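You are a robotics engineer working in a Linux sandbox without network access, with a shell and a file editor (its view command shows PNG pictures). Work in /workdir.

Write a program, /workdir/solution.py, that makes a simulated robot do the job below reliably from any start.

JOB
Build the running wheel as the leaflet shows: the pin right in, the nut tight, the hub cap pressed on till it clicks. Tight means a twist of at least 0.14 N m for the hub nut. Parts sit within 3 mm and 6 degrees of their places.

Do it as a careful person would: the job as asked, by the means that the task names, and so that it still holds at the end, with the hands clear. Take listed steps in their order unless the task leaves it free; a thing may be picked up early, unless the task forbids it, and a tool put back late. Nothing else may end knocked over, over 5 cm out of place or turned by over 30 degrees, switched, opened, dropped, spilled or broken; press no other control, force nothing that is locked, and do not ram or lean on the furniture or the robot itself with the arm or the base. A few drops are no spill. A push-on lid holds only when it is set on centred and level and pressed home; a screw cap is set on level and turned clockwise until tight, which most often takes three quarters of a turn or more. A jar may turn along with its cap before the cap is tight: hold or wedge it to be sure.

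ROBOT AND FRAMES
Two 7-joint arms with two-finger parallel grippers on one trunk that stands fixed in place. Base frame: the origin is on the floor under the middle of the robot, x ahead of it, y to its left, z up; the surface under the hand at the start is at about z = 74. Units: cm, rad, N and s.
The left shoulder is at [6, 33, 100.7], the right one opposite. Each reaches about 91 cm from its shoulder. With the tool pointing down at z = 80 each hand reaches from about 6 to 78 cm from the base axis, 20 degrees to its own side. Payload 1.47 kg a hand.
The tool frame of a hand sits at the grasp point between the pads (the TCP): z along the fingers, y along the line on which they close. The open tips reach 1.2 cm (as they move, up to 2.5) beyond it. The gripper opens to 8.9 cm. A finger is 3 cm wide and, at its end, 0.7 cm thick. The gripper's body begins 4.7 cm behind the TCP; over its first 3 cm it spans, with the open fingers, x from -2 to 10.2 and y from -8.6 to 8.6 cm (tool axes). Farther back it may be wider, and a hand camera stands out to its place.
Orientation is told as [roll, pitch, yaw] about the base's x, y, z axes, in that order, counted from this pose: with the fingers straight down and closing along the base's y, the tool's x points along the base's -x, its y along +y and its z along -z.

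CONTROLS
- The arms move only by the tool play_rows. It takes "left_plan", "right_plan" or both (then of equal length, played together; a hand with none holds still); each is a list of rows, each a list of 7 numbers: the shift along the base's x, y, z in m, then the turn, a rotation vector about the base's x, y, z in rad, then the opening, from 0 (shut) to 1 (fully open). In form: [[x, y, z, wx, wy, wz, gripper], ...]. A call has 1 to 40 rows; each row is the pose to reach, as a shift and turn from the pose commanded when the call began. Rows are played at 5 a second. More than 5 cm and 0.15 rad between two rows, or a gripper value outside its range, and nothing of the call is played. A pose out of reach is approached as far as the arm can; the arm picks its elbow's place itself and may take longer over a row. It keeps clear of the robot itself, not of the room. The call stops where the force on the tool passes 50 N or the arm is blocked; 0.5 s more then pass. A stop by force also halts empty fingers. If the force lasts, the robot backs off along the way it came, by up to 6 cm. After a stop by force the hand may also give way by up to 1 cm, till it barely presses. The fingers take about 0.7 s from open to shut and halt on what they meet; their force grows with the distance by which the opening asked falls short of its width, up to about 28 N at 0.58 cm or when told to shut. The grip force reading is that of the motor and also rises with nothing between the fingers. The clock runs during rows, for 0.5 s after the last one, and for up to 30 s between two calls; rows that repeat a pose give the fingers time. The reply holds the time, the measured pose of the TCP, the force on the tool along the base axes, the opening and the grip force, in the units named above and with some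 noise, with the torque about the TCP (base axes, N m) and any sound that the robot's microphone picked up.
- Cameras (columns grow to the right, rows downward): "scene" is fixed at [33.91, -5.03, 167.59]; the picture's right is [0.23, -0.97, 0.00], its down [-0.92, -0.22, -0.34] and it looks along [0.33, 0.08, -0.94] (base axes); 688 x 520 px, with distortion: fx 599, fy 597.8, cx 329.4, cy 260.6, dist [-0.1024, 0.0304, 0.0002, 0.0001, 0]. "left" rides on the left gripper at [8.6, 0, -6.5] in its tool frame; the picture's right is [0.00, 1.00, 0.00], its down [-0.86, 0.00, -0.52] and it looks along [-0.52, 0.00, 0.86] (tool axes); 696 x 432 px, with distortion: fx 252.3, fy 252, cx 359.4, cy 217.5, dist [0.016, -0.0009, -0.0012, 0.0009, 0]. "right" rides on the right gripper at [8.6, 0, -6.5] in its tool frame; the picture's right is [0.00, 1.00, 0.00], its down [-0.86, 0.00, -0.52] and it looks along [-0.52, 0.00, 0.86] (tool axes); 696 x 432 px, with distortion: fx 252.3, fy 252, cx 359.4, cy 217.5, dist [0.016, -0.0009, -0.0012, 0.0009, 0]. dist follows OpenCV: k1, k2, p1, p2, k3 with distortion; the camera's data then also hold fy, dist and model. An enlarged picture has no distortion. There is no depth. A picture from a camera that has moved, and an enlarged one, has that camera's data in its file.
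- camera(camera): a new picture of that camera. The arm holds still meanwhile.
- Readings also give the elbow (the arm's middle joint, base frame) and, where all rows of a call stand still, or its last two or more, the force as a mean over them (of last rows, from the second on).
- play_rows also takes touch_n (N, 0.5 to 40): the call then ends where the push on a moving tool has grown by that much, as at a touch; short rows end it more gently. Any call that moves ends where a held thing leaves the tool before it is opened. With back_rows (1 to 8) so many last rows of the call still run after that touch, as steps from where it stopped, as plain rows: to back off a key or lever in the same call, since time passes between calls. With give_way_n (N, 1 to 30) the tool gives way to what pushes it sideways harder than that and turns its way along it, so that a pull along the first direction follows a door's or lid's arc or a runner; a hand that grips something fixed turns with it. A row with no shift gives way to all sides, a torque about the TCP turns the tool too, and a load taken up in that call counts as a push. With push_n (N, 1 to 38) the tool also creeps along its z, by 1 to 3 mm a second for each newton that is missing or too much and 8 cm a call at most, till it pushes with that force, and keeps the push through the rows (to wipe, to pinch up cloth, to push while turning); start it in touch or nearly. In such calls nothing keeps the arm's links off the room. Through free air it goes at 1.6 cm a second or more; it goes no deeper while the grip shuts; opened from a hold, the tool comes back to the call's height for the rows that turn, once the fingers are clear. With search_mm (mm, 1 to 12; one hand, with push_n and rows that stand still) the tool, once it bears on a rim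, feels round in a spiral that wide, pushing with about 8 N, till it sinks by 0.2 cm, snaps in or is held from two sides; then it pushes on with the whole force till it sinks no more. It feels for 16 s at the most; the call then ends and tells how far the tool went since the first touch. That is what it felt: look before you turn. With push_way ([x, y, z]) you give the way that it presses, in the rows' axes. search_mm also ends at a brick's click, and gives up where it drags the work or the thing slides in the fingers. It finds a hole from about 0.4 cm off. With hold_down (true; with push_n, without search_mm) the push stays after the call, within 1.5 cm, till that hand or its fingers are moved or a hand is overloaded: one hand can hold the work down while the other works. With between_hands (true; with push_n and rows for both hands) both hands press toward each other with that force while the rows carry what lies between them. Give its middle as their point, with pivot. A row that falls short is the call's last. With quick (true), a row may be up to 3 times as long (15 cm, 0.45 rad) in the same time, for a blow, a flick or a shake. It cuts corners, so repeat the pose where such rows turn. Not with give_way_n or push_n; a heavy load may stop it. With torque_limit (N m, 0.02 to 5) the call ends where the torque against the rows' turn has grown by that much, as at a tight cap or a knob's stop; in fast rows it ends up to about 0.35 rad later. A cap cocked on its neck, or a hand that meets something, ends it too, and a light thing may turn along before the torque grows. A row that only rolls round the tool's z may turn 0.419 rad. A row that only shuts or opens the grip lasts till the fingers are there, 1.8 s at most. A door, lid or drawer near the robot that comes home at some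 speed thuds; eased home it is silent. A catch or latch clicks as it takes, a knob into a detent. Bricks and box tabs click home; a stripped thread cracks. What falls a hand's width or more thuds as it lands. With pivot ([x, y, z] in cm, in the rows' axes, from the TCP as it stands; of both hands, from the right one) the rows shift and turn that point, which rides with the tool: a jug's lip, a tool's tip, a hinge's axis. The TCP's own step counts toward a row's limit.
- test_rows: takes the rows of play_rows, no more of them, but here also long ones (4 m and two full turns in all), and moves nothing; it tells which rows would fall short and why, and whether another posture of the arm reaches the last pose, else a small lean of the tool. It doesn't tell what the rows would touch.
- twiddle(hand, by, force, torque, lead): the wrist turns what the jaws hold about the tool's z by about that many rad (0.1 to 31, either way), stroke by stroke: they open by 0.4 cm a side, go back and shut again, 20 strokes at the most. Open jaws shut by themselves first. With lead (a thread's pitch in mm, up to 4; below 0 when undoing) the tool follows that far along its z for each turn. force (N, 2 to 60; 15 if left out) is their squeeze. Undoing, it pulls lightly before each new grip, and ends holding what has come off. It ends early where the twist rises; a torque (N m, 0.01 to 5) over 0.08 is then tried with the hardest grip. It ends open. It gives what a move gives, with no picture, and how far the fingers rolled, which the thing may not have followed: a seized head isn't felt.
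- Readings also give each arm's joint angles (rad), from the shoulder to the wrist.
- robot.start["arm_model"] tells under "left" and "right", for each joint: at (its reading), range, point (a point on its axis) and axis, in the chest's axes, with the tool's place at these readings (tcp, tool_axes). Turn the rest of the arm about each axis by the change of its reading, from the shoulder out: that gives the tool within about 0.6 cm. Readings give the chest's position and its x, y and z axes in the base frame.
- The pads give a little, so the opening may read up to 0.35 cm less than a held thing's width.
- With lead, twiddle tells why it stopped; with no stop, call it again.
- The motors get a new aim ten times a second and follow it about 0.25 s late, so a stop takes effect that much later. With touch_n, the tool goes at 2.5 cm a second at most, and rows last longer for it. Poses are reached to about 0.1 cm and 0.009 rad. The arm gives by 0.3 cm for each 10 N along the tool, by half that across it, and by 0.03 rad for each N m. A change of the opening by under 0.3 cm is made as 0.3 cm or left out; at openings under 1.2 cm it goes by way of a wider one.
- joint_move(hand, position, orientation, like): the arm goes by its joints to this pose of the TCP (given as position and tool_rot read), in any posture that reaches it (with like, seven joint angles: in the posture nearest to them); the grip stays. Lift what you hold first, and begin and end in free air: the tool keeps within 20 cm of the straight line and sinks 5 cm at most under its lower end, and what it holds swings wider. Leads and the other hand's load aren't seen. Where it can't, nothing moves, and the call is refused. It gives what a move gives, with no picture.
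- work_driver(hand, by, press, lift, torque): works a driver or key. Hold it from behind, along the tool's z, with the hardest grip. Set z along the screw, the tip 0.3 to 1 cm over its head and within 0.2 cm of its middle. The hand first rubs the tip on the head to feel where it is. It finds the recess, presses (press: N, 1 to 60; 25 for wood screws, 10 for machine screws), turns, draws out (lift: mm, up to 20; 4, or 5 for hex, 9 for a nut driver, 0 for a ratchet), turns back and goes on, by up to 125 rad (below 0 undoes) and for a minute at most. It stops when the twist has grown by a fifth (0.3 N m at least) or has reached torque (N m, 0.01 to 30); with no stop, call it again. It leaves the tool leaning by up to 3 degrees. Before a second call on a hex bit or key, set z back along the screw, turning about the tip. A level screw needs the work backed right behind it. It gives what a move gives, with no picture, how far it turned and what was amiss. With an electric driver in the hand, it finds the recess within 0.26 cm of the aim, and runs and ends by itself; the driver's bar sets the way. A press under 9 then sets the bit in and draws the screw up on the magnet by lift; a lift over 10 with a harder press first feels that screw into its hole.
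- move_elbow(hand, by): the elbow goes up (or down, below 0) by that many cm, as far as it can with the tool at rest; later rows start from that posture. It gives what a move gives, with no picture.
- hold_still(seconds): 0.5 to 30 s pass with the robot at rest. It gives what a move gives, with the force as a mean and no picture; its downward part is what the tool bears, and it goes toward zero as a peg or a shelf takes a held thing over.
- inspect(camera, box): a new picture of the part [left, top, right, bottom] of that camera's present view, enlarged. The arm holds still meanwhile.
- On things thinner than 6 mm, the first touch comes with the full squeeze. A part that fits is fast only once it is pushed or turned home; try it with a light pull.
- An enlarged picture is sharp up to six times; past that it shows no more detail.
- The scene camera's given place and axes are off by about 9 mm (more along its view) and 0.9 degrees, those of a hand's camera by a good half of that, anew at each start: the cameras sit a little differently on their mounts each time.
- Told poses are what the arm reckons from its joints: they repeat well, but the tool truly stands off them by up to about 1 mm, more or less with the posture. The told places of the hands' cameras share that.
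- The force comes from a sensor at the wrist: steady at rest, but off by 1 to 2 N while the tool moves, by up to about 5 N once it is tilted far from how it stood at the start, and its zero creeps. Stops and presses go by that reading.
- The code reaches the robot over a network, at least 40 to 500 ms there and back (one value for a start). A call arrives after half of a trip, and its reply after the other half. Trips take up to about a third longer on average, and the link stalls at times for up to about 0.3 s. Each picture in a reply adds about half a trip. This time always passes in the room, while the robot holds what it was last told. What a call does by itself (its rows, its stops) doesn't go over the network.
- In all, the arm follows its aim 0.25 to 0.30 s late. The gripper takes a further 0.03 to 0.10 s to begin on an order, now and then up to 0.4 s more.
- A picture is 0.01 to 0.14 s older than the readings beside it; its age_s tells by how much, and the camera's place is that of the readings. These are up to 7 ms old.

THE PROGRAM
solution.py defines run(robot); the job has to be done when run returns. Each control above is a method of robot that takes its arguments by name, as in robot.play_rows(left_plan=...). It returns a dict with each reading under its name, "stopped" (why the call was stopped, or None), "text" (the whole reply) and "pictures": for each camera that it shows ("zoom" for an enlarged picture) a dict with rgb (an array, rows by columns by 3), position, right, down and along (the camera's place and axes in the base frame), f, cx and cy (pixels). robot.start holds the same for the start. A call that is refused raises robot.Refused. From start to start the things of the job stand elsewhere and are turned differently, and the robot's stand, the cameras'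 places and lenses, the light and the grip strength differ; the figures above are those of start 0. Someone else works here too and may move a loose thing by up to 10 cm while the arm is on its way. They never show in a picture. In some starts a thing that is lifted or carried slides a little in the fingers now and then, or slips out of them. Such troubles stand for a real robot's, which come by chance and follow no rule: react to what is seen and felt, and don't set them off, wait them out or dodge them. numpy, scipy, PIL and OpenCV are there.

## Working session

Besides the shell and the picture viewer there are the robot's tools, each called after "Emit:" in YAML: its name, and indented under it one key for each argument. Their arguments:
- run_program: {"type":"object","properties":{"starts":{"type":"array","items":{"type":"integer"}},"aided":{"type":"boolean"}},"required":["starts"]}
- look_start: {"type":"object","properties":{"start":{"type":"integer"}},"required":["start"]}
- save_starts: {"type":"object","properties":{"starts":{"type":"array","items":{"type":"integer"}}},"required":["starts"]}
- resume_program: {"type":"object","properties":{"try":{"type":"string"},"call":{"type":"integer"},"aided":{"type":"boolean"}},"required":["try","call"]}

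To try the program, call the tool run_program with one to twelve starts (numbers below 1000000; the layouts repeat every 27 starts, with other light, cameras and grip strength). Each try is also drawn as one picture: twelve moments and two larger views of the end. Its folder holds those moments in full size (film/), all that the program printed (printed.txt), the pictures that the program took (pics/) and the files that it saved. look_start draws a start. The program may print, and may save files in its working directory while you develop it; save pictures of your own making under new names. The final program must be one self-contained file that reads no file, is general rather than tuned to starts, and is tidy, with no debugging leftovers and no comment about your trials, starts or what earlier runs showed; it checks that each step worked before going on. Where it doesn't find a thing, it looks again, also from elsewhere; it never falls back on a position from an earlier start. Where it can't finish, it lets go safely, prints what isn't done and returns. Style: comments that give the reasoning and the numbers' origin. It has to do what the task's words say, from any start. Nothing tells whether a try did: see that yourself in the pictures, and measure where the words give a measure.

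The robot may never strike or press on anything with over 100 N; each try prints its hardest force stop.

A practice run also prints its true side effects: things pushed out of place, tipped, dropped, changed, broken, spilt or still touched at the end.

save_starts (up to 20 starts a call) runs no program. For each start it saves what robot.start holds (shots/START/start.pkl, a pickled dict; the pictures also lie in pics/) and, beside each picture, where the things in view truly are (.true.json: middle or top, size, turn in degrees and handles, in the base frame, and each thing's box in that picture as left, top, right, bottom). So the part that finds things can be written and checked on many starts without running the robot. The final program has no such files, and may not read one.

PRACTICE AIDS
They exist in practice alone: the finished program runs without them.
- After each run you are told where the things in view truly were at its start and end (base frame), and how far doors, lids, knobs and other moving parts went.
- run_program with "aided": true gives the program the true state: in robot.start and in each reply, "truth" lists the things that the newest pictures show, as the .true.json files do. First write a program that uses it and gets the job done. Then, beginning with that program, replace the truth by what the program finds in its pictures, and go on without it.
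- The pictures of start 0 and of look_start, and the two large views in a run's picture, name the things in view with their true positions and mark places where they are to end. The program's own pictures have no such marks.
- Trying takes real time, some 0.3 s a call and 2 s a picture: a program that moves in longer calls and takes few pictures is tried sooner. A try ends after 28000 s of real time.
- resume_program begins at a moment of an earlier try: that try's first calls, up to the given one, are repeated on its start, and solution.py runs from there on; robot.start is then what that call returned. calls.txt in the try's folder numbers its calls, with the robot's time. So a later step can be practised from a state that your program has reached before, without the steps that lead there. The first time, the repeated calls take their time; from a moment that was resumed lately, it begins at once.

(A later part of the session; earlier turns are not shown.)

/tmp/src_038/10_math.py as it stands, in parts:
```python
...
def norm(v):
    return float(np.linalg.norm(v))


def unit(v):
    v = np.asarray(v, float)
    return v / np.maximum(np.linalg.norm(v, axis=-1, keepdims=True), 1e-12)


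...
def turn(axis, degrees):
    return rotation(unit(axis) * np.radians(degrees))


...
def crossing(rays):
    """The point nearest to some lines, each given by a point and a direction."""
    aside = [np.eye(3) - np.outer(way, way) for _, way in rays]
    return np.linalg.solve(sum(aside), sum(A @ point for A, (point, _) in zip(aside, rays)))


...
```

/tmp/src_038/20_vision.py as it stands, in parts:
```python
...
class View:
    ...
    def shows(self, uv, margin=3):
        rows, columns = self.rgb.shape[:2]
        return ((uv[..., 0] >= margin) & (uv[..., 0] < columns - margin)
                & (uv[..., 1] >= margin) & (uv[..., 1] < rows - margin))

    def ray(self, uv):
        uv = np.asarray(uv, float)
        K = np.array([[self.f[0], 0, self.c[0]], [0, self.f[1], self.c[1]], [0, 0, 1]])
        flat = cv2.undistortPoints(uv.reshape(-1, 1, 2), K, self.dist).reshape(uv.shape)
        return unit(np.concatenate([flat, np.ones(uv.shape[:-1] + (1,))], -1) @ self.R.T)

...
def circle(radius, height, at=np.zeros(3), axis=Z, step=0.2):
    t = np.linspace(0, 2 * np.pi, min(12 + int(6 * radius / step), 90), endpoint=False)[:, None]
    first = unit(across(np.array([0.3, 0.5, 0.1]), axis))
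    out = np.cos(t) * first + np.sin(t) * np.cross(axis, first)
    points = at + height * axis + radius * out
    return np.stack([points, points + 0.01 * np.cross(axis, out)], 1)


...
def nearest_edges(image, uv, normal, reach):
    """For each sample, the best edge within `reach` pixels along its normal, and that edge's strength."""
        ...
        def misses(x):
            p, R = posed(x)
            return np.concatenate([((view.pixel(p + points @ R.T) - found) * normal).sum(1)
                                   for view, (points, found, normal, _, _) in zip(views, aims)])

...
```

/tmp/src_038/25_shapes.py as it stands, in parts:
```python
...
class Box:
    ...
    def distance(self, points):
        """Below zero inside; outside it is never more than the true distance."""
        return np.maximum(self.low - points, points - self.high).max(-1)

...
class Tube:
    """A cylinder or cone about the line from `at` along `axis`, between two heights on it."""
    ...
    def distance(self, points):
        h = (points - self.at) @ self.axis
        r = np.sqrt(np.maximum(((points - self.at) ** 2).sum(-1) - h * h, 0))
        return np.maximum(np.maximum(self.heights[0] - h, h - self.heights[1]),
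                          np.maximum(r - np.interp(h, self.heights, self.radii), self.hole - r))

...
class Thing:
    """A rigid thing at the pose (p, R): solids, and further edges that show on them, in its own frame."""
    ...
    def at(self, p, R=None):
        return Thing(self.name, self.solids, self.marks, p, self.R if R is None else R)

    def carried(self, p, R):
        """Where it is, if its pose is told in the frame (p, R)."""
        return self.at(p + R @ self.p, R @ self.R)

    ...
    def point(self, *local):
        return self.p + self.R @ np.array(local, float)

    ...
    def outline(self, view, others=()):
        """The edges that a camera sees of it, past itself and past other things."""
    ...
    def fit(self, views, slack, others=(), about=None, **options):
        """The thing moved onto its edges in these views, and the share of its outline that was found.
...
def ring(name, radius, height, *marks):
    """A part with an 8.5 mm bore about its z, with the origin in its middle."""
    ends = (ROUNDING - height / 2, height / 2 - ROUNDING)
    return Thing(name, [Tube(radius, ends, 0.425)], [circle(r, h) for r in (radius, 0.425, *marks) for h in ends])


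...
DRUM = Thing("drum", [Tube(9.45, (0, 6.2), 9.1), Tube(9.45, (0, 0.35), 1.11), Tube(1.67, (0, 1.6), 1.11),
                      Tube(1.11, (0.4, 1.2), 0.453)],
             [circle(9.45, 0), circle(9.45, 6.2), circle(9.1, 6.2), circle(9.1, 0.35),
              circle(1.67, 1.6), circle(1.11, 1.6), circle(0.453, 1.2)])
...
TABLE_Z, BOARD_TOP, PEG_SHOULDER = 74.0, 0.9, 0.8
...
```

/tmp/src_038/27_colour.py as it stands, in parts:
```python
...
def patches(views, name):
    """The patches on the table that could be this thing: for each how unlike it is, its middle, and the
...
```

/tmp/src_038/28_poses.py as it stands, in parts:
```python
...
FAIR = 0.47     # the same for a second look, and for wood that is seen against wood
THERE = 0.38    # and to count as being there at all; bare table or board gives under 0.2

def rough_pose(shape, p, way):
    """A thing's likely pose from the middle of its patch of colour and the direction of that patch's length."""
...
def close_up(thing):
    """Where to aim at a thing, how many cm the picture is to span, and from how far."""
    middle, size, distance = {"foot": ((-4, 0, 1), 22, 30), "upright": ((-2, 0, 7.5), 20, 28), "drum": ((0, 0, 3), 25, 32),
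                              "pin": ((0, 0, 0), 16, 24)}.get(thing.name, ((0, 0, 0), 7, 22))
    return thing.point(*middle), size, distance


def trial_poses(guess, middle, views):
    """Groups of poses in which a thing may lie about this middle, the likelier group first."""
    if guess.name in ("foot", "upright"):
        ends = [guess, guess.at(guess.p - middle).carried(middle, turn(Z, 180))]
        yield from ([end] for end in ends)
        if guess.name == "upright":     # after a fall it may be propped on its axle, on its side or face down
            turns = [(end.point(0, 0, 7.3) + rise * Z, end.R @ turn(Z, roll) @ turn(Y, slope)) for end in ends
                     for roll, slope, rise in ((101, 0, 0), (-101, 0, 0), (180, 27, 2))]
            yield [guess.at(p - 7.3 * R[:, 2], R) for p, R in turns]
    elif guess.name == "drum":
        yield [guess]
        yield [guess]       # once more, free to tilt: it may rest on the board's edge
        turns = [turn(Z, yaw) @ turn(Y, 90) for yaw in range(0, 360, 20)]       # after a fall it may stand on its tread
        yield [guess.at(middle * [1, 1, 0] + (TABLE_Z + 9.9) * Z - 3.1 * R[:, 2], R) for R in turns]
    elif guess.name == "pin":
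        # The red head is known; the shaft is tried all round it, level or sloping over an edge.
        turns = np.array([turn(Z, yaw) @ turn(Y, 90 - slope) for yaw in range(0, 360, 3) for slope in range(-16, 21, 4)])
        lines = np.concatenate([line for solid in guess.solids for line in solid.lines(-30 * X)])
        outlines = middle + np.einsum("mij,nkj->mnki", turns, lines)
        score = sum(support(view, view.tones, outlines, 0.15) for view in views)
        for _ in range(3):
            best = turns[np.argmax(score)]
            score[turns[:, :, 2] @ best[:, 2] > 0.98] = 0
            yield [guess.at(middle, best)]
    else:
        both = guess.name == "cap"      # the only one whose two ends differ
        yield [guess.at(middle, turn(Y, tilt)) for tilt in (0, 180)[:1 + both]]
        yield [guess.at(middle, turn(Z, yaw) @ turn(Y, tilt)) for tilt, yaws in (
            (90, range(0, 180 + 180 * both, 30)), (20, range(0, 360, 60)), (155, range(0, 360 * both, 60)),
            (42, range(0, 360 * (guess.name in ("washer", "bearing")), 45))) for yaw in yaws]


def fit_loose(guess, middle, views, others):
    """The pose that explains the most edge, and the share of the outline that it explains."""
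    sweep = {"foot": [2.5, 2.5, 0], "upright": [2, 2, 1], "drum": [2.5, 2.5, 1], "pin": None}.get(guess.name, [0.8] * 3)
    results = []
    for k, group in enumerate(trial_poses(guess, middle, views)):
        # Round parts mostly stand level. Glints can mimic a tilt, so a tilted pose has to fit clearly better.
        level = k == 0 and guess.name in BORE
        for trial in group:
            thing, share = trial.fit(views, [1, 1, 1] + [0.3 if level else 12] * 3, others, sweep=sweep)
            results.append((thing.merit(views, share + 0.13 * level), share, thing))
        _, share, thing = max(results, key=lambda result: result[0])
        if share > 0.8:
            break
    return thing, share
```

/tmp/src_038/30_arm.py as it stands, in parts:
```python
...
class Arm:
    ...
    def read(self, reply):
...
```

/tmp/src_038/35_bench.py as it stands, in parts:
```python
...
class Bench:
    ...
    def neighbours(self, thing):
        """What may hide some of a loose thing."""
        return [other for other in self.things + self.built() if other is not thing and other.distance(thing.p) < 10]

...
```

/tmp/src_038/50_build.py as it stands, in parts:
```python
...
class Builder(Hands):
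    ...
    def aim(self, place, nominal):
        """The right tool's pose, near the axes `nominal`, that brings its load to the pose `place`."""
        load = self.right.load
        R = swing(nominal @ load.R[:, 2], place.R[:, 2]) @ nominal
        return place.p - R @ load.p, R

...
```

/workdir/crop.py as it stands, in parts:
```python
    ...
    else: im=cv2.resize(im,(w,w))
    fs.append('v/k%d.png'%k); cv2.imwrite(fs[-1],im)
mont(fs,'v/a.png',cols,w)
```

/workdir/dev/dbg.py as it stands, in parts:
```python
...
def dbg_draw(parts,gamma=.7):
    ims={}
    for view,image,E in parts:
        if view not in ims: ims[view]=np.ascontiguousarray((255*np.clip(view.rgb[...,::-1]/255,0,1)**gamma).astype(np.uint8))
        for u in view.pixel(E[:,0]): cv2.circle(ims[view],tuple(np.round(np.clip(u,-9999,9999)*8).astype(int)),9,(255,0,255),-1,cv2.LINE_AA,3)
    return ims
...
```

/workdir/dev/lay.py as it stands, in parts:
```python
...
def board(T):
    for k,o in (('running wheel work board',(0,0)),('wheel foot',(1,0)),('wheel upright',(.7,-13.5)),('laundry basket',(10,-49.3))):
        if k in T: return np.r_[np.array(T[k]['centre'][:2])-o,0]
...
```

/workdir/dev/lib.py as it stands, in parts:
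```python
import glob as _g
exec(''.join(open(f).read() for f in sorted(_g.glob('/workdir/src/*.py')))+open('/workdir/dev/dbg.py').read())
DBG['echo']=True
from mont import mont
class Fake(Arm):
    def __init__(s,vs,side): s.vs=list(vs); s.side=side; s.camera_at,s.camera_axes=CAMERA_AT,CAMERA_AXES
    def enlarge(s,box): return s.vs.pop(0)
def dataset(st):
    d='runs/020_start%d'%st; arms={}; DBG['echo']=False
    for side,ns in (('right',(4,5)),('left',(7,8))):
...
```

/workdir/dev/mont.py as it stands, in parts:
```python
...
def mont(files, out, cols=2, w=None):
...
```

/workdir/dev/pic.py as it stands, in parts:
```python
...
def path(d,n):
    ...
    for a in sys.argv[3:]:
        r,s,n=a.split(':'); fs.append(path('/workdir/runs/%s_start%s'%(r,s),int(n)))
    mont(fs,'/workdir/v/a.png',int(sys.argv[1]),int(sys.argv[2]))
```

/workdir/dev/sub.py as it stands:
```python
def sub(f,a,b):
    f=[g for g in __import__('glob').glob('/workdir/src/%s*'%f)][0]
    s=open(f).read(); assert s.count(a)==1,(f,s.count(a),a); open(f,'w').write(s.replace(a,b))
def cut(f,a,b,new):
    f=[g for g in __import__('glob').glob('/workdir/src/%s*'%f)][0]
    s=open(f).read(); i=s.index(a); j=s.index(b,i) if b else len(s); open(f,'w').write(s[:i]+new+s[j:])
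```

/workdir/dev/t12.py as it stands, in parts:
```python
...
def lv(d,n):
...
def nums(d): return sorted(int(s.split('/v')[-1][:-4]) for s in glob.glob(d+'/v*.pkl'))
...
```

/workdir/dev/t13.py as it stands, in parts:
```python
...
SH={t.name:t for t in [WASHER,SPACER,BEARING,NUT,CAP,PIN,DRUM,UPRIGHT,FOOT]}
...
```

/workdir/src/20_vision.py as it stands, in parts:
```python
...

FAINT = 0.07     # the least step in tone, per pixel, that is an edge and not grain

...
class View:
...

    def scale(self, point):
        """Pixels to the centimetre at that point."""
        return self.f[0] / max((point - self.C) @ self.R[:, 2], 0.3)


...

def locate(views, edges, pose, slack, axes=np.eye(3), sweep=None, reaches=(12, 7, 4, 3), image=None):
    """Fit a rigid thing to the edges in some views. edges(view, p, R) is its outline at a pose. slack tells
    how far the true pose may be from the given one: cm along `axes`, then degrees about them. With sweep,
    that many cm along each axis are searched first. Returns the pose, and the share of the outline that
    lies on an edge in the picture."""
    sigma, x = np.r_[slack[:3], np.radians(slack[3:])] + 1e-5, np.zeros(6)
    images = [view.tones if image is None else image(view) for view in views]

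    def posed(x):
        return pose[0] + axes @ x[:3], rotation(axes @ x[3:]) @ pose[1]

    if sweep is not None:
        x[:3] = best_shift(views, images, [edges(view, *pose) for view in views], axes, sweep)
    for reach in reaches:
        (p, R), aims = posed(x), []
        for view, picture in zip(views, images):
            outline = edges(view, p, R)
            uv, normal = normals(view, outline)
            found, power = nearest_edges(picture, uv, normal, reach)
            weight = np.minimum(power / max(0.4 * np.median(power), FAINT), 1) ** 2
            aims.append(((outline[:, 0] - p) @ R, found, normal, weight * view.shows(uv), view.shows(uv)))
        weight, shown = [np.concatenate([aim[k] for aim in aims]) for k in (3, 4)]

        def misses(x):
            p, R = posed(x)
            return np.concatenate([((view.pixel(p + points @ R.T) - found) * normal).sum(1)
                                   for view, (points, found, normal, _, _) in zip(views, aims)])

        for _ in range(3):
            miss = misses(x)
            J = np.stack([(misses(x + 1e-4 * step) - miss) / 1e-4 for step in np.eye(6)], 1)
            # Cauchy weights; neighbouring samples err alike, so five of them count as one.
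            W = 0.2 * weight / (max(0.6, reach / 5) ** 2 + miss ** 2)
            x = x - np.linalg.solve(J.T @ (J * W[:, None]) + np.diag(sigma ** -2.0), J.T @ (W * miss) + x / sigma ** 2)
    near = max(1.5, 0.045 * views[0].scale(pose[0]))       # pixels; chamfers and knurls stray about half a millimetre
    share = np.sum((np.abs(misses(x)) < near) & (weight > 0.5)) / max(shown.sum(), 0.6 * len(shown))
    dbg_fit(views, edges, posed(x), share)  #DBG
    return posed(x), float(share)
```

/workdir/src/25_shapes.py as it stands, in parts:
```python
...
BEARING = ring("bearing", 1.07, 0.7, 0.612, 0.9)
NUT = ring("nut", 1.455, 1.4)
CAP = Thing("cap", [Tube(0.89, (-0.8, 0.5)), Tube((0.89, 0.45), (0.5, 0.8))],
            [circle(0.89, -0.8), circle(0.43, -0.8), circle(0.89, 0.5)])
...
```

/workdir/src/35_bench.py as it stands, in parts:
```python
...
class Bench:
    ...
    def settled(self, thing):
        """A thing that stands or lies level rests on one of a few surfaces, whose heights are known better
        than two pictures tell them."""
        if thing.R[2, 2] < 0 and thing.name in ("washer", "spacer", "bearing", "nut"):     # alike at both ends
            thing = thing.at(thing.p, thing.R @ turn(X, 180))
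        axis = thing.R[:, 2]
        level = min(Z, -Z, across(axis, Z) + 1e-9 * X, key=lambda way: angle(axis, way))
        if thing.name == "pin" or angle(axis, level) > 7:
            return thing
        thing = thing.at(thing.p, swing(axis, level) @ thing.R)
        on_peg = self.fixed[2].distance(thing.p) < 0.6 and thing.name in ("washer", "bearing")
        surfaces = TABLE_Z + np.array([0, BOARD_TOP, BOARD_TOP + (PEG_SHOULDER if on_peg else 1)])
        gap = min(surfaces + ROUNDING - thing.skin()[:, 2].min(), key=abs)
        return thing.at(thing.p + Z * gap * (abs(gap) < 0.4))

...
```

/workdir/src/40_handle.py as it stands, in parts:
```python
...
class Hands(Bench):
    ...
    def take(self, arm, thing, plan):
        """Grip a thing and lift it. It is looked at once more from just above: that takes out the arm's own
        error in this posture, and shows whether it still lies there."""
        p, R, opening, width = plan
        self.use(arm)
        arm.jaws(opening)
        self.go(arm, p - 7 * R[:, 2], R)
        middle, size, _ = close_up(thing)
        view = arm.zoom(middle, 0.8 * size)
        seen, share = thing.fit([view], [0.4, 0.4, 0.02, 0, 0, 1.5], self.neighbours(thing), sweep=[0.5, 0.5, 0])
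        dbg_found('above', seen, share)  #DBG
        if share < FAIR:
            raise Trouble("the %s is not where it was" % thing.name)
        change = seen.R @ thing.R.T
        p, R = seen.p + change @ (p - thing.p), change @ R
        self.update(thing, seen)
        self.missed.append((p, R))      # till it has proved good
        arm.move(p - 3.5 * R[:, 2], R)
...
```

```bash
cd /workdir; cat > dev/t14.py <<'E'
import sys; sys.path.insert(0,'/workdir/dev'); sys.path.insert(0,'/workdir')
from t12 import *
d='runs/038_start2719'
def nut(rc,hc,rb=.425):
    return Thing("nut",[Tube(1.455,(-0.7+hc,0.68),0.425),Tube(rc,(-0.68,-0.7+hc),rb)],[circle(1.455,0.68),circle(1.455,-0.68+hc),circle(.425,.68),circle(rb,-.68),circle(rc,-.68),circle(rc,-.7+hc)])
sets=[([873,876,880],[52.3,-19.2,75.6],180),([928,931],[42.3,-4.8,74.7],180),([845,848,852],[55.6,-16.8,75.6],0)]
V=[[lv(d,n) for n in ns] for ns,_,_ in sets]
for rc in (.72,.75,.78):
  for hc in (.2,.25,.3,.35):
    o=[]
    for vs,(ns,p,t) in zip(V,sets):
        th,s=nut(rc,hc,.48).at(p,turn(X,t)).fit(vs,[.3,.3,.3,.3,.3,0],sweep=[.3,.3,.3]); o+=[s,th.p[2]]
    print(rc,hc,np.array(o))
E
python3 dev/t14.py; cat dev/t9.py dev/t11.py
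```

```text
0.72 0.2 [ 0.66 75.55  0.79 74.66  0.8  75.61]
0.72 0.25 [ 0.71 75.58  0.79 74.72  0.75 75.61]
0.72 0.3 [ 0.7  75.63  0.8  74.77  0.73 75.6 ]
0.72 0.35 [ 0.7  75.65  0.78 74.8   0.72 75.61]
0.75 0.2 [ 0.74 75.52  0.85 74.69  0.8  75.61]
0.75 0.25 [ 0.76 75.57  0.86 74.74  0.75 75.61]
0.75 0.3 [ 0.78 75.62  0.85 74.75  0.73 75.6 ]
0.75 0.35 [ 0.79 75.63  0.85 74.76  0.72 75.61]
0.78 0.2 [ 0.82 75.55  0.88 74.7   0.8  75.61]
0.78 0.25 [ 0.81 75.57  0.88 74.72  0.75 75.61]
0.78 0.3 [ 0.82 75.59  0.91 74.74  0.73 75.6 ]
0.78 0.35 [ 0.81 75.6   0.9  74.77  0.72 75.61]
import sys; sys.path.insert(0,'/workdir/dev')
from lib import *
from lay import layout, board
DBG['echo']=False
out=[]
def dbg(*a): out.append(a)
import lib; lib.dbg=dbg
class Rb: Refused=KeyError
def world(s):
    r=Rb(); r.start=pickle.load(open('/workdir/shots/0/start.pkl','rb')); b=Builder(r)
    for a in b.left,b.right: put(a,*b.rest_pose(a))
    T=layout(s); B=board(T)+[0,0,74.9]; b.board=BOARD.at(B); b.fixed+=[b.board]+[t.carried(B,np.eye(3)) for t in [FIXTURES]+KEEP_OUT]
    b.stand=FOOT.at(B+[5,0,1]); b.joined=[FOOT,UPRIGHT]
    for k,sh in (('hub nut',NUT),('hub cap',CAP),('axle spacer',SPACER)):
        if k in T: b.things.append(sh.at(T[k]['centre']))
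    b.things+=[WASHER.at(B+[7.5,-21.5,1]),WASHER.at(B+[7.5,-28,1]),BEARING.at(B+[1.5,-21.5,1.15]),BEARING.at(B+[1.5,-28,1.15])]
    t=T['locking pin']; c=np.array(t['centre']); best=None
    for slope in range(-20,21):
      for dz in np.arange(-.3,.8,.03):
        R=turn(Z,t['yaw'])@turn(Y,90-slope); pin=PIN.at(c+3.1*R[:,2]+dz*Z,R)
        if clearance(pin.skin(.3),b.fixed[:3])>-.02:
            if best is None or dz<best[0]-1e-6: best=dz,slope,pin
            break
    b.things.append(best[2]); return b,best
if __name__=='__main__':
  for s in range(27):
    b,(dz,slope,pin)=world(s); a=b.right; out.clear(); t0=time.time()
    f=b.plan_grip(a,pin,fitting_grips(pin)); m=f or b.plan_grip(a,pin,list(moving_grips(pin)))
    print(s,'slope',slope,'dz %.2f'%dz,pin.p,'fit' if f else 'move' if m else 'NUDGE',[o[-4:] for o in out],'%.1f'%(time.time()-t0))
import sys,re,glob; sys.path.insert(0,'/workdir/dev')
from t9 import *
rng=np.random.default_rng(int(sys.argv[1])); 
class Done(Exception): pass
for k in range(int(sys.argv[2])):
    s=int(rng.integers(27)); b,_=world(s); T=layout(s); B=b.board.p; b.right.elbow_limit=B[1]-48.7
    sh=[WASHER,SPACER,BEARING,NUT,CAP][rng.integers(5)]; drum=sh in(NUT,CAP) or (sh is not SPACER and rng.random()<.5)
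    b.things=[t for t in b.things if t.name not in('pin',sh.name)]
    if drum: b.joined+=[PIN.at([0,-4.2,1.8],turn(X,90)),DRUM.at([-2.0,0,AXLE_HEIGHT],ON_AXLE)]
    else: b.things.append(DRUM.at(np.array(T['wheel drum']['centre'])-3.1*Z))
    lying=sh is not WASHER and rng.random()<(.3 if sh is BEARING else .6)
    while 1:
        p=B+([rng.uniform(-14,-2),rng.uniform(-10,10),0] if rng.random()<.5 else [rng.uniform(-28,18),rng.uniform(-33,15),0])
        R=turn(Z,rng.uniform(0,360))@turn(Y,90*lying); th=sh.at(p,R); low=th.skin()[:,2].min()-p[2]
        for z in 74,74.9,75.9:
            th=sh.at([p[0],p[1],z-low+.02],R); sk=th.skin(.3)
            if clearance(sk,b.fixed+b.things+b.built())>0 and clearance(th.p[None]*[1,1,0]+[0,0,z-.1],b.fixed[:2]+b.built()[:1])<0: break
        else: continue
        break
    b.things.append(th); t0=time.time(); res=None; out.clear()
    put(b.left,b.stand.point(*STEADY_AT),STEADY_AXES) if b.left.posture(b.stand.point(*STEADY_AT),STEADY_AXES) is not None else None
    if b.plan_grip(b.right,th,fitting_grips(th)): res='fit'
    else:
        put(b.left,*b.rest_pose(b.left)); g=list(moving_grips(th))
        for arm in b.right,b.left:
            pl=b.plan_grip(arm,th,g)
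            if pl: res='move %s lean %.0f d %.2f'%(arm.side,np.degrees(np.arccos(-pl[1][2,2])),out[-1][-3]); break
        else:
            b.use=lambda a:0
            def stop(*a,**k): raise Done
            b.right.jaws=b.left.jaws=stop
            try: b.nudge(b.nearer(th.p),th)
            except Done: res='nudge %s'%(out[-1][2:],)
            except Trouble: res='NONE'
    if res!='fit': print(sh.name,'lying' if lying else '','drum' if drum else '',th.p-b.stand.p,th.p[:2].round(),res,'%.0fs'%(time.time()-t0),flush=True)
```

```bash
cd /workdir && grep -H -A1 '\] go ' runs/03[78]_start*/log.txt | grep '\] go ' | awk '$NF<-0.1' | sed -E 's/runs.//; s/_start/:/; s/.log.txt//; s/ +/ /g' | cut -c1-70 | awk '{printf "%s; ", $0}' | cut -c1-3500; echo; cat src/10_math.py | grep -v '^\s*$' | sed -n 1,60p
```

```text
037:2715:[670] go right [ 51.56 -31.54 82.09] 0 -1.93; 038:2717:[616] go right [42.92 -4.82 83.98] 1 -0.12; 038:2719:[933] go left [66.67 10.3 97.95] 0 -0.26; 038:2719:[952] go left [66.69 10.24 97.99] 0 -0.25; 038:2719:[1037] go left [67.89 9.85 97.85] 0 -0.25; 038:2719:[1055] go left [67.87 9.83 97.99] 0 -0.27; 038:2719:[1146] go left [69.12 9.12 98.24] 0 -0.27; 038:2719:[1164] go left [69.07 9.7 97.99] 0 -0.27; 038:2719:[1183] go left [69.64 9.48 97.98] 0 -0.27; 038:2719:[1201] go left [69.83 9.43 97.99] 0 -0.27; 038:2719:[1219] go left [ 40. 42. 103.] 0 -0.27; 038:2720:[632] go right [46.77 -9.59 84.33] 0 -0.17; 

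import collections
import contextlib
import functools
import itertools
import re
import cv2
import numpy as np
from scipy.spatial.transform import Rotation
X, Y, Z = np.eye(3)
DOWN = np.diag([-1.0, 1.0, -1.0])   # tool axes with the fingers down and the camera toward the robot
FAR = np.diag([1.0, -1.0, -1.0])    # the same with the camera on the far side: the middle of the wrist's range
LEVEL = np.array([[0, 0, 1.0], [0, -1, 0], [1, 0, 0]])     # fingers pointing ahead, camera on top
class Trouble(Exception):
    """A step did not work out; the caller may try it again."""
class NoWay(Trouble):
    """A move could not be planned; the caller may choose another goal."""
def norm(v):
    return float(np.linalg.norm(v))
def unit(v):
    v = np.asarray(v, float)
    return v / np.maximum(np.linalg.norm(v, axis=-1, keepdims=True), 1e-12)
def rotation(vector):
    return cv2.Rodrigues(np.asarray(vector, float))[0]
def turn(axis, degrees):
    return rotation(unit(axis) * np.radians(degrees))
def rotvec(R):
    return Rotation.from_matrix(R).as_rotvec()
def angle(a, b):
    """Degrees between two directions."""
    return float(np.degrees(np.arccos(np.clip(unit(a) @ unit(b), -1, 1))))
def swing(a, b):
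    """The smallest rotation that takes direction a to direction b."""
    return turn(np.cross(a, b) + 1e-9 * np.cross(a, [0.3, 0.5, 0.1]), angle(a, b))
def across(v, axis):
    """The part of v at right angles to axis."""
    return v - unit(axis) * (v @ unit(axis))
def frame(y, z):
    """Axes with this z, and their y as near to the given one as that allows."""
    z = unit(z)
    y = unit(across(np.asarray(y, float), z))
    return np.stack([np.cross(y, z), y, z], 1)
def crossing(rays):
    """The point nearest to some lines, each given by a point and a direction."""
    aside = [np.eye(3) - np.outer(way, way) for _, way in rays]
    return np.linalg.solve(sum(aside), sum(A @ point for A, (point, _) in zip(aside, rays)))
def leaning(yaw, lean):
    """Tool axes with the fingers pointing `lean` degrees from straight down, toward the heading `yaw`."""
    return turn(Z, yaw) @ turn(Y, -lean) @ FAR
def heading(way):
    return float(np.degrees(np.arctan2(way[1], way[0])))
```

```bash
cd /workdir && python3 - <<'E'
import sys; sys.path.insert(0,'dev')
from sub import sub
# grain
sub('20','FAINT = 0.07     # the least step in tone, per pixel, that is an edge and not grain','FAINT = 0.07     # steps in tone of less than this, per pixel, weigh less in a fit')
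sub('20','''    def scale(self, point):''','''    @functools.cached_property
    def grain(self):
        """The strength of the chance edges that are found all over this picture, even on bare board."""
        uv = np.stack(np.meshgrid(*(np.arange(8, size - 8, 13.0) for size in self.rgb.shape[1::-1])), -1).reshape(-1, 2)
        power = nearest_edges(self.tones, uv, np.tile([0.6, 0.8], (len(uv), 1)), 3)[1]
        return np.percentile(power[power > 0], 35)

    def scale(self, point):''')
sub('20','reaches=(12, 7, 4, 3), image=None):','reaches=(12, 7, 4, 3), image=None, clear=0):')
sub('20','''    lies on an edge in the picture."""''','''    lies on an edge in the picture, of at least `clear` times the strength of its grain."""''')
sub('20','''            aims.append(((outline[:, 0] - p) @ R, found, normal, weight * view.shows(uv), view.shows(uv)))
        weight, shown = [np.concatenate([aim[k] for aim in aims]) for k in (3, 4)]''','''            aims.append(((outline[:, 0] - p) @ R, found, normal, weight * view.shows(uv), view.shows(uv),
                         power >= clear * view.grain))
        weight, shown, plain = [np.concatenate([aim[k] for aim in aims]) for k in (3, 4, 5)]''')
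sub('20','for view, (points, found, normal, _, _) in zip','for view, (points, found, normal, *_) in zip')
sub('20','(np.abs(misses(x)) < near) & (weight > 0.5))','(np.abs(misses(x)) < near) & (weight > 0.5) & plain)')
sub('28','''THERE = 0.38    # and to count as being there at all; bare table or board gives under 0.2''','''THERE = 0.38    # and for a feature that is known to be close by
CLEAR = 3       # where a thing may have gone, its edges have to stand out of the grain by this factor''')
sub('28','others, sweep=sweep)','others, sweep=sweep, clear=CLEAR)')
sub('40','self.neighbours(thing), sweep=[0.5, 0.5, 0])','self.neighbours(thing), sweep=[0.5, 0.5, 0],\n                                clear=CLEAR)')
# nut
sub('25','''NUT = ring("nut", 1.455, 1.4)
''','''NUT = Thing("nut", [Tube(1.455, (-0.48, 0.68), 0.425), Tube(0.78, (-0.68, -0.48), 0.425)],     # it takes collar first
            [circle(r, h) for r, h in ((0.425, 0.68), (1.455, 0.68), (1.455, -0.48), (0.78, -0.49), (0.78, -0.68), (0.48, -0.68))])
''')
sub('28','both = guess.name == "cap"      # the only one whose two ends differ','both = guess.name in ("cap", "nut")     # their two ends differ')
sub('35','("washer", "spacer", "bearing", "nut"):     # alike','("washer", "spacer", "bearing"):      # alike')
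# poses of big things
from sub import cut
s=open('src/28_poses.py').read()
a=s.index('    if guess.name in ("foot", "upright"):'); b=s.index('    elif guess.name == "pin":')
s=s[:a]+'''    if guess.name in ("foot", "upright"):
        ends = [guess, guess.at(guess.p - middle).carried(middle, turn(Z, 180))]
        yield from ([end] for end in ends)
        if guess.name == "upright":     # after a fall it may lie askew on other things, on its side or face down
            askew = [(roll, slope, 0.8) for roll in (0, 22, -22) for slope in (0, 14, -14, 28, -28) if roll or slope]
            for ways in askew, [(101, 0, 0), (-101, 0, 0), (180, 27, 2)]:
                turns = [(end.point(0, 0, 7.3) + rise * Z, end.R @ turn(Y, slope * (roll != 180)) @ turn(Z, roll)
                          @ turn(Y, slope * (roll == 180))) for end in ends for roll, slope, rise in ways]
                yield [guess.at(p - 7.3 * R[:, 2], R) for p, R in turns]
    elif guess.name == "drum":
        yield [guess]
        # It may rest on the board's edge or on a peg, and after a fall it may stand on its tread.
        yield [guess] + [guess.at(guess.p + Z, turn(Z, yaw) @ turn(Y, 11)) for yaw in range(0, 360, 60)]
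        turns = [turn(Z, yaw) @ turn(Y, 90) for yaw in range(0, 360, 15)]
        yield [guess.at(middle * [1, 1, 0] + (TABLE_Z + 10.2) * Z - 3.1 * R[:, 2], R) for R in turns]
'''+s[b:]
s=s.replace('''        for trial in group:
''','''        if guess.name == "drum" and k == 2:     # its patch of colour then says little about its place
            sweep = [7, 7, 0.7]
        for trial in group:
''')
open('src/28_poses.py','w').write(s)
E
cat > dev/t15.py <<'E'
# re-run examine's fit offline: run:start:n:name[:x,y,z,yaw]
import sys; sys.path.insert(0,'/workdir/dev'); sys.path.insert(0,'/workdir')
from t13 import *
def redo(d,n,name,show=None):
    ns=nums(d); i=ns.index(n); vs=[lv(d,k) for k in ns[i-1:i+1]]
    middle=crossing([(v.C,v.ray(np.array(v.rgb.shape[1::-1])/2)) for v in vs[:1]]+[(v.C,v.ray(np.array(v.rgb.shape[1::-1])/2)) for v in vs[1:]])
    sh=SH[name]
    if name in('upright','drum'):
        ps=sorted(patches(vs,name),key=lambda p:p[0]); 
        guess=rough_pose(sh,ps[0][1],ps[0][2]) if ps else rough_pose(sh,middle,X); middle=close_up(guess)[0]
    else:
        guess=sh.at(middle); rays=[]
        for v in vs:
            near=[p for _,p,_ in patches([v],name) if norm((p-middle)[:2])<3]
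            if near: middle=min(near,key=lambda p:norm(p-middle)); rays.append((v.C,unit(middle-v.C)))
        middle=crossing(rays) if len(rays)==2 else middle
    t0=time.time(); th,share=fit_loose(guess,middle,vs,[])
    if show is not None:
        for v,im in dbg_draw([(v,None,th.outline(v)) for v in vs[:1]]).items(): show.append('v/k%d.png'%len(show)); cv2.imwrite(show[-1],im)
    return th,share,time.time()-t0
if __name__=='__main__':
    show=[]
    for a in sys.argv[1:]:
        r,s,n,name=a.split(':'); th,share,dt=redo('runs/%s_start%s'%(r,s),int(n),name,show)
        print(a,close_up(th)[0],'z',th.R[:,2],'x',th.R[:,0],'share %.2f %.0fs'%(share,dt))
    mont(show,'v/a.png',4,400)
E
rm -f v/a.png; python3 dev/t15.py 038:2719:876:nut 038:2719:931:nut 038:2719:848:nut 038:2713:236:washer 038:2724:682:bearing 038:2719:466:drum 038:2712:427:drum 038:2712:462:drum 038:2702:96:upright 038:2702:114:upright 038:2702:178:upright 038:2709:75:upright
```

```text
038:2719:876:nut [ 52.26 -19.21  75.51] z [-0.01 -0.   -1.  ] x [-1.    0.    0.01] share 0.83 1s
038:2719:931:nut [42.3  -4.83 74.71] z [-0.   -0.01 -1.  ] x [-1.  0.  0.] share 0.88 1s
038:2719:848:nut [ 55.58 -16.8   75.63] z [ 0. -0.  1.] x [ 1. -0. -0.] share 0.84 1s
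038:2713:236:washer [ 62.95 -10.14  76.1 ] z [-0. -0.  1.] x [ 1. -0.  0.] share 0.02 5s
038:2724:682:bearing [60.51 -7.87 75.48] z [-0. -0.  1.] x [ 1. -0.  0.] share 0.05 5s
038:2719:466:drum [49.12 -7.62 78.72] z [-0.17 -0.07  0.98] x [-0.98  0.   -0.17] share 0.94 4s
038:2712:427:drum [55.18 13.9  76.73] z [0. 0. 1.] x [ 1. -0. -0.] share 0.17 15s
038:2712:462:drum [56.32  7.64 84.1 ] z [ 0.5  -0.87 -0.  ] x [-0.  0. -1.] share 0.25 15s
038:2702:96:upright [72.35 -9.47 78.05] z [ 0.93 -0.37 -0.  ] x [-0.13 -0.31 -0.94] share 0.84 9s
038:2702:114:upright [72.32 -9.49 78.05] z [ 0.93 -0.37 -0.  ] x [-0.12 -0.31 -0.94] share 0.77 13s
038:2702:178:upright [ 70.83 -11.49  78.42] z [ 0.99 -0.12  0.01] x [ 0.03  0.2  -0.98] share 0.52 12s
038:2709:75:upright [71.73  9.42 79.56] z [-0.89 -0.01  0.45] x [0.45 0.   0.89] share 0.34 11s
```

View /workdir/v/a.png

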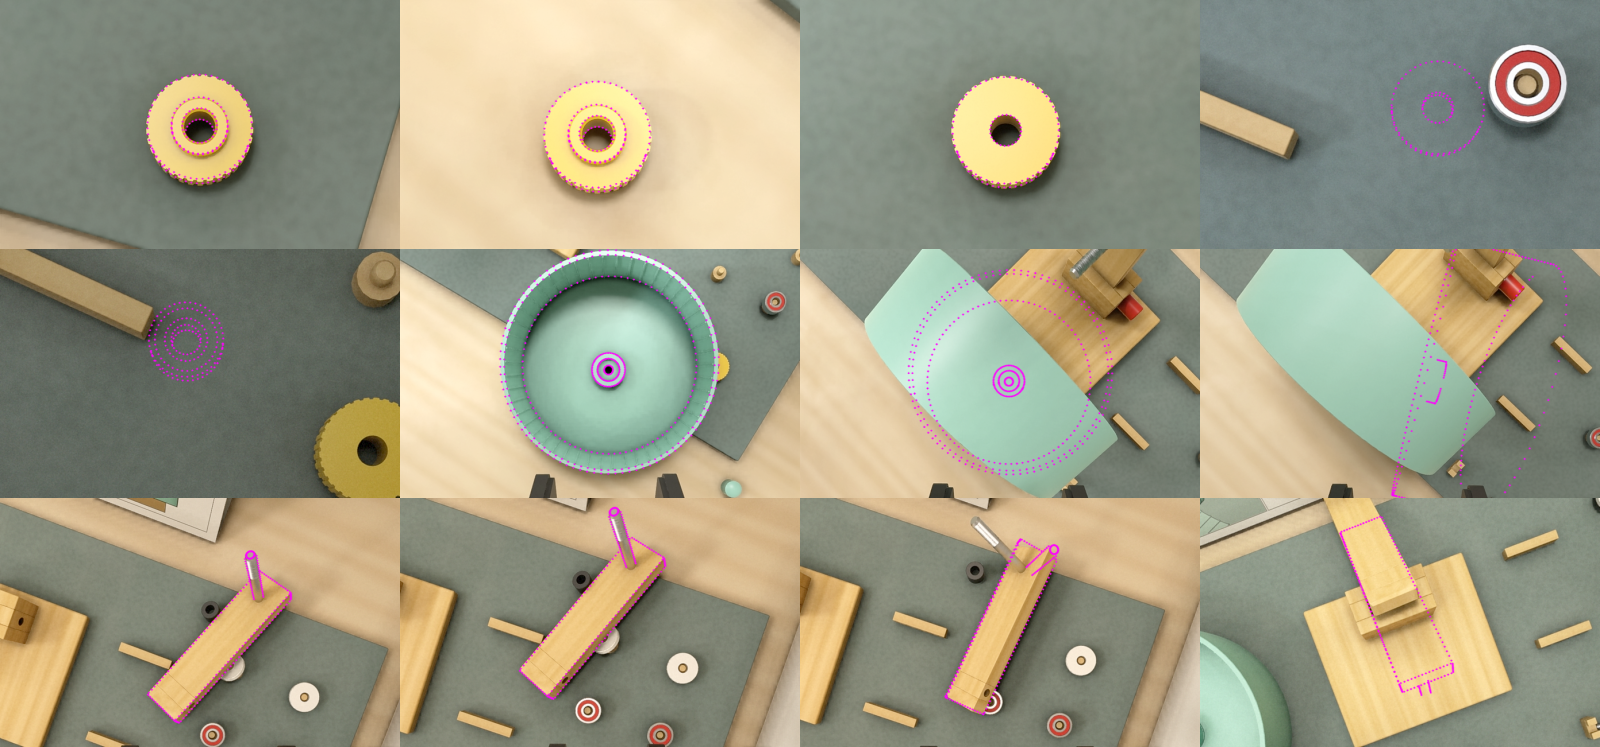

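```bash
cd /workdir && cat > /tmp/q.py <<'E'
import sys; sys.path.insert(0,'/workdir/dev'); sys.path.insert(0,'/workdir')
from t15 import *
d='runs/038_start2712'; ns=nums(d); print([n for n in ns if 405<n<470])
show=[]
for n in 427,438,462:
    i=ns.index(n); vs=[lv(d,k) for k in ns[i-1:i+1]]
    for yaw in (189,):
      for t in (81,90,99):
        R=turn(Z,yaw)@turn(Y,t); th,s=DRUM.at(np.array([53.5,13.8,84.7])-3.1*R[:,2],R).fit(vs,[1,1,1,12,12,12],sweep=[2,2,1],clear=3,reaches=(24,12,7,4,3))
        print(n,t,close_up(th)[0],th.R[:,2],s, vs[0].C,vs[1].C)
    for v,im in dbg_draw([(v,None,th.outline(v)) for v in vs]).items(): show.append('v/k%d.png'%len(show)); cv2.imwrite(show[-1],im)
for n in [k for k in ns if 405<k<460 and k not in (424,427,435,438)][:6]:
    v=lv(d,n); show.append('v/k%d.png'%len(show)); cv2.imwrite(show[-1],v.rgb[...,::-1]); print(n,[(round(u,2),p,w) for u,p,w in patches([v],'drum')])
mont(show,'v/a.png',4,350)
E
rm -f v/a.png; python3 /tmp/q.py
```

```text
[416, 427, 430, 433, 438, 441, 444, 452, 455, 459, 462, 469]
427 81 [51.98 13.85 84.4 ] [-0.98 -0.13  0.16] 0.1471291866028708 [ 50.96  10.82 109.16] [ 43.4    3.64 105.43]
427 90 [51.78 13.97 83.93] [-0.99 -0.12 -0.  ] 0.2028985507246377 [ 50.96  10.82 109.16] [ 43.4    3.64 105.43]
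427 99 [52.77 13.63 84.35] [-0.98 -0.15 -0.15] 0.16741405082212257 [ 50.96  10.82 109.16] [ 43.4    3.64 105.43]
438 81 [51.71 12.84 83.5 ] [-0.98 -0.13  0.13] 0.10953058321479374 [ 45.66   9.38 109.21] [ 53.23  17.44 109.24]
438 90 [55.22 14.1  84.9 ] [-0.99 -0.12 -0.  ] 0.20439189189189189 [ 45.66   9.38 109.21] [ 53.23  17.44 109.24]
438 99 [52.28 13.66 85.16] [-0.97 -0.15 -0.17] 0.21100917431192662 [ 45.66   9.38 109.21] [ 53.23  17.44 109.24]
462 81 [51.52 13.25 85.23] [-0.97 -0.17  0.16] 0.15477996965098634 [ 50.79   8.6  109.21] [ 58.86  16.16 109.21]
462 90 [55.56 13.78 85.65] [-0.99 -0.14  0.01] 0.1263823064770932 [ 50.79   8.6  109.21] [ 58.86  16.16 109.21]
462 99 [52.4  13.5  84.89] [-0.98 -0.15 -0.14] 0.11044176706827309 [ 50.79   8.6  109.21] [ 58.86  16.16 109.21]
416 [(np.float64(0.5), array([53.3 , 15.55, 78.  ]), array([0., 1., 0.]))]
430 [(np.float64(0.54), array([49.44, 13.45, 78.  ]), array([0.02, 1.  , 0.  ]))]
433 [(np.float64(0.48), array([58.26, 14.86, 78.  ]), array([0.01, 1.  , 0.  ]))]
441 []
444 []
452 [(np.float64(0.65), array([54.79, 12.55, 78.  ]), array([0.05, 1.  , 0.  ]))][ WARN:0@5.618] global loadsave.cpp:1063 imwrite_ Unsupported depth image for selected encoder is fallbacked to CV_8U.
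```

View /workdir/v/a.png

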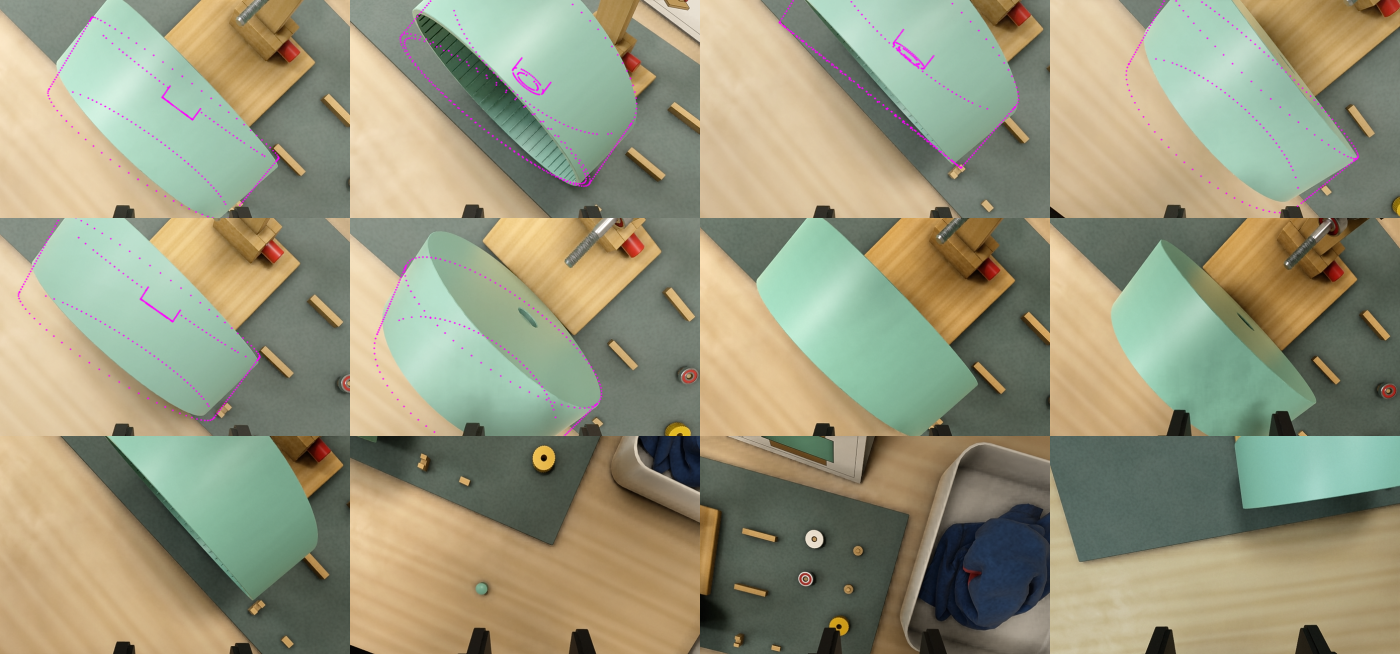

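```bash
cd /workdir && python3 - <<'E'
import sys; sys.path.insert(0,'dev')
from sub import sub
sub('25','''        seen = self.distance(start + way * np.geomspace(0.05, 12, 36)[:, None]).min(1) > -0.012
''','''        steps = np.arange(0.05, 19, 0.25) if self.name == "drum" else np.geomspace(0.05, 12, 36)      # its wall is thin
        seen = self.distance(start + way * steps[:, None]).min(1) > -0.012
''')
sub('28','for roll in (0, 22, -22) for slope in (0, 14, -14, 28, -28) if roll or slope]','for roll in (0, 22, -22, 44, -44) for slope in (0, 16, -16) if roll or slope]')
E
rm -f v/a.png; python3 /tmp/q.py 2>&1 | grep -E '^(427|438|462) ' | cut -c1-75;  python3 dev/t15.py 038:2719:466:drum 038:2712:427:drum 038:2712:438:drum 038:2712:462:drum 038:2702:178:upright 038:2702:145:upright 038:2702:207:upright 038:2701:95:upright
```

```text
427 81 [51.93 13.81 84.43] [-0.98 -0.12  0.15] 0.18475073313782991 [ 50.96 
427 90 [51.83 13.91 84.09] [-0.99 -0.11  0.01] 0.3271889400921659 [ 50.96  
427 99 [52.99 13.7  84.44] [-0.98 -0.11 -0.16] 0.256 [ 50.96  10.82 109.16]
438 81 [51.73 12.9  83.53] [-0.99 -0.12  0.12] 0.22278481012658227 [ 45.66 
438 90 [51.94 13.75 84.49] [-1.   -0.09  0.02] 0.33146067415730335 [ 45.66 
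438 99 [52.23 13.64 85.19] [-0.98 -0.14 -0.17] 0.2992957746478873 [ 45.66  
462 81 [51.78 13.5  84.92] [-0.97 -0.14  0.18] 0.19767441860465115 [ 50.79 
462 90 [52.09 13.34 85.12] [-0.99 -0.13 -0.03] 0.2791519434628975 [ 50.79  
462 99 [52.82 13.62 84.87] [-0.98 -0.09 -0.15] 0.2631578947368421 [ 50.79  
038:2719:466:drum [49.12 -7.62 78.72] z [-0.17 -0.07  0.98] x [-0.98  0.   -0.17] share 0.94 5s
038:2712:427:drum [56.44 10.59 83.62] z [ 0.  1. -0.] x [ 0.11 -0.   -0.99] share 0.35 20s
038:2712:438:drum [52.35 13.73 84.62] z [-1.    0.01 -0.01] x [ 0.01  0.   -1.  ] share 0.36 19s
038:2712:462:drum [55.46 11.85 83.49] z [-0.71  0.71  0.01] x [-0.01  0.   -1.  ] share 0.30 19s
038:2702:178:upright [71.01 -9.82 78.12] z [ 0.99 -0.11 -0.  ] x [-0.07 -0.63 -0.77] share 0.89 12s
038:2702:145:upright [72.39 -9.49 78.06] z [ 0.96 -0.27 -0.  ] x [-0.11 -0.37 -0.92] share 0.85 12s
038:2702:207:upright [63.17  7.77 76.79] z [ 0.91 -0.    0.41] x [-0.41 -0.01  0.91] share 0.29 14sTraceback (most recent call last):
  File "/workdir/dev/t15.py", line 24, in <module>
    r,s,n,name=a.split(':'); th,share,dt=redo('runs/%s_start%s'%(r,s),int(n),name,show)
                                         ~~~~^^^^^^^^^^^^^^^^^^^^^^^^^^^^^^^^^^^^^^^^^^
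  File "/workdir/dev/t15.py", line 5, in redo
    ns=nums(d); i=ns.index(n); vs=[lv(d,k) for k in ns[i-1:i+1]]
                  ~~~~~~~~^^^
ValueError: 95 is not in list
```

```bash
cd /workdir && cat > /tmp/q.py <<'E'
import sys; sys.path.insert(0,'/workdir/dev'); sys.path.insert(0,'/workdir')
from t15 import *
d='runs/038_start2712'; ns=nums(d)
show=[]
for n in 427,462:
    i=ns.index(n); vs=[lv(d,k) for k in ns[i-1:i+1]]
    best=None
    for yaw in (171,180,189):
      for t in (81,90,99):
        R=turn(Z,yaw)@turn(Y,t); th,s=DRUM.at(np.array([53.5,13.8,84.7])-3.1*R[:,2],R).fit(vs,[1,1,1,12,12,12],sweep=[.7,.7,.7],clear=3,reaches=(24,12,7,4,3))
        if best is None or s>best[0]: best=s,th
    s,th=best; print(n,close_up(th)[0],th.R[:,2],s)
    for v,im in dbg_draw([(v,None,th.outline(v)) for v in vs]).items(): show.append('v/k%d.png'%len(show)); cv2.imwrite(show[-1],im)
mont(show,'v/a.png',4,400)
E
rm -f v/a.png; python3 /tmp/q.py
```

```text
427 [53.65 13.83 84.56] [-0.99  0.01 -0.17] 0.45706371191135736
462 [53.57 13.76 84.62] [-0.99  0.01 -0.16] 0.8515901060070671
```

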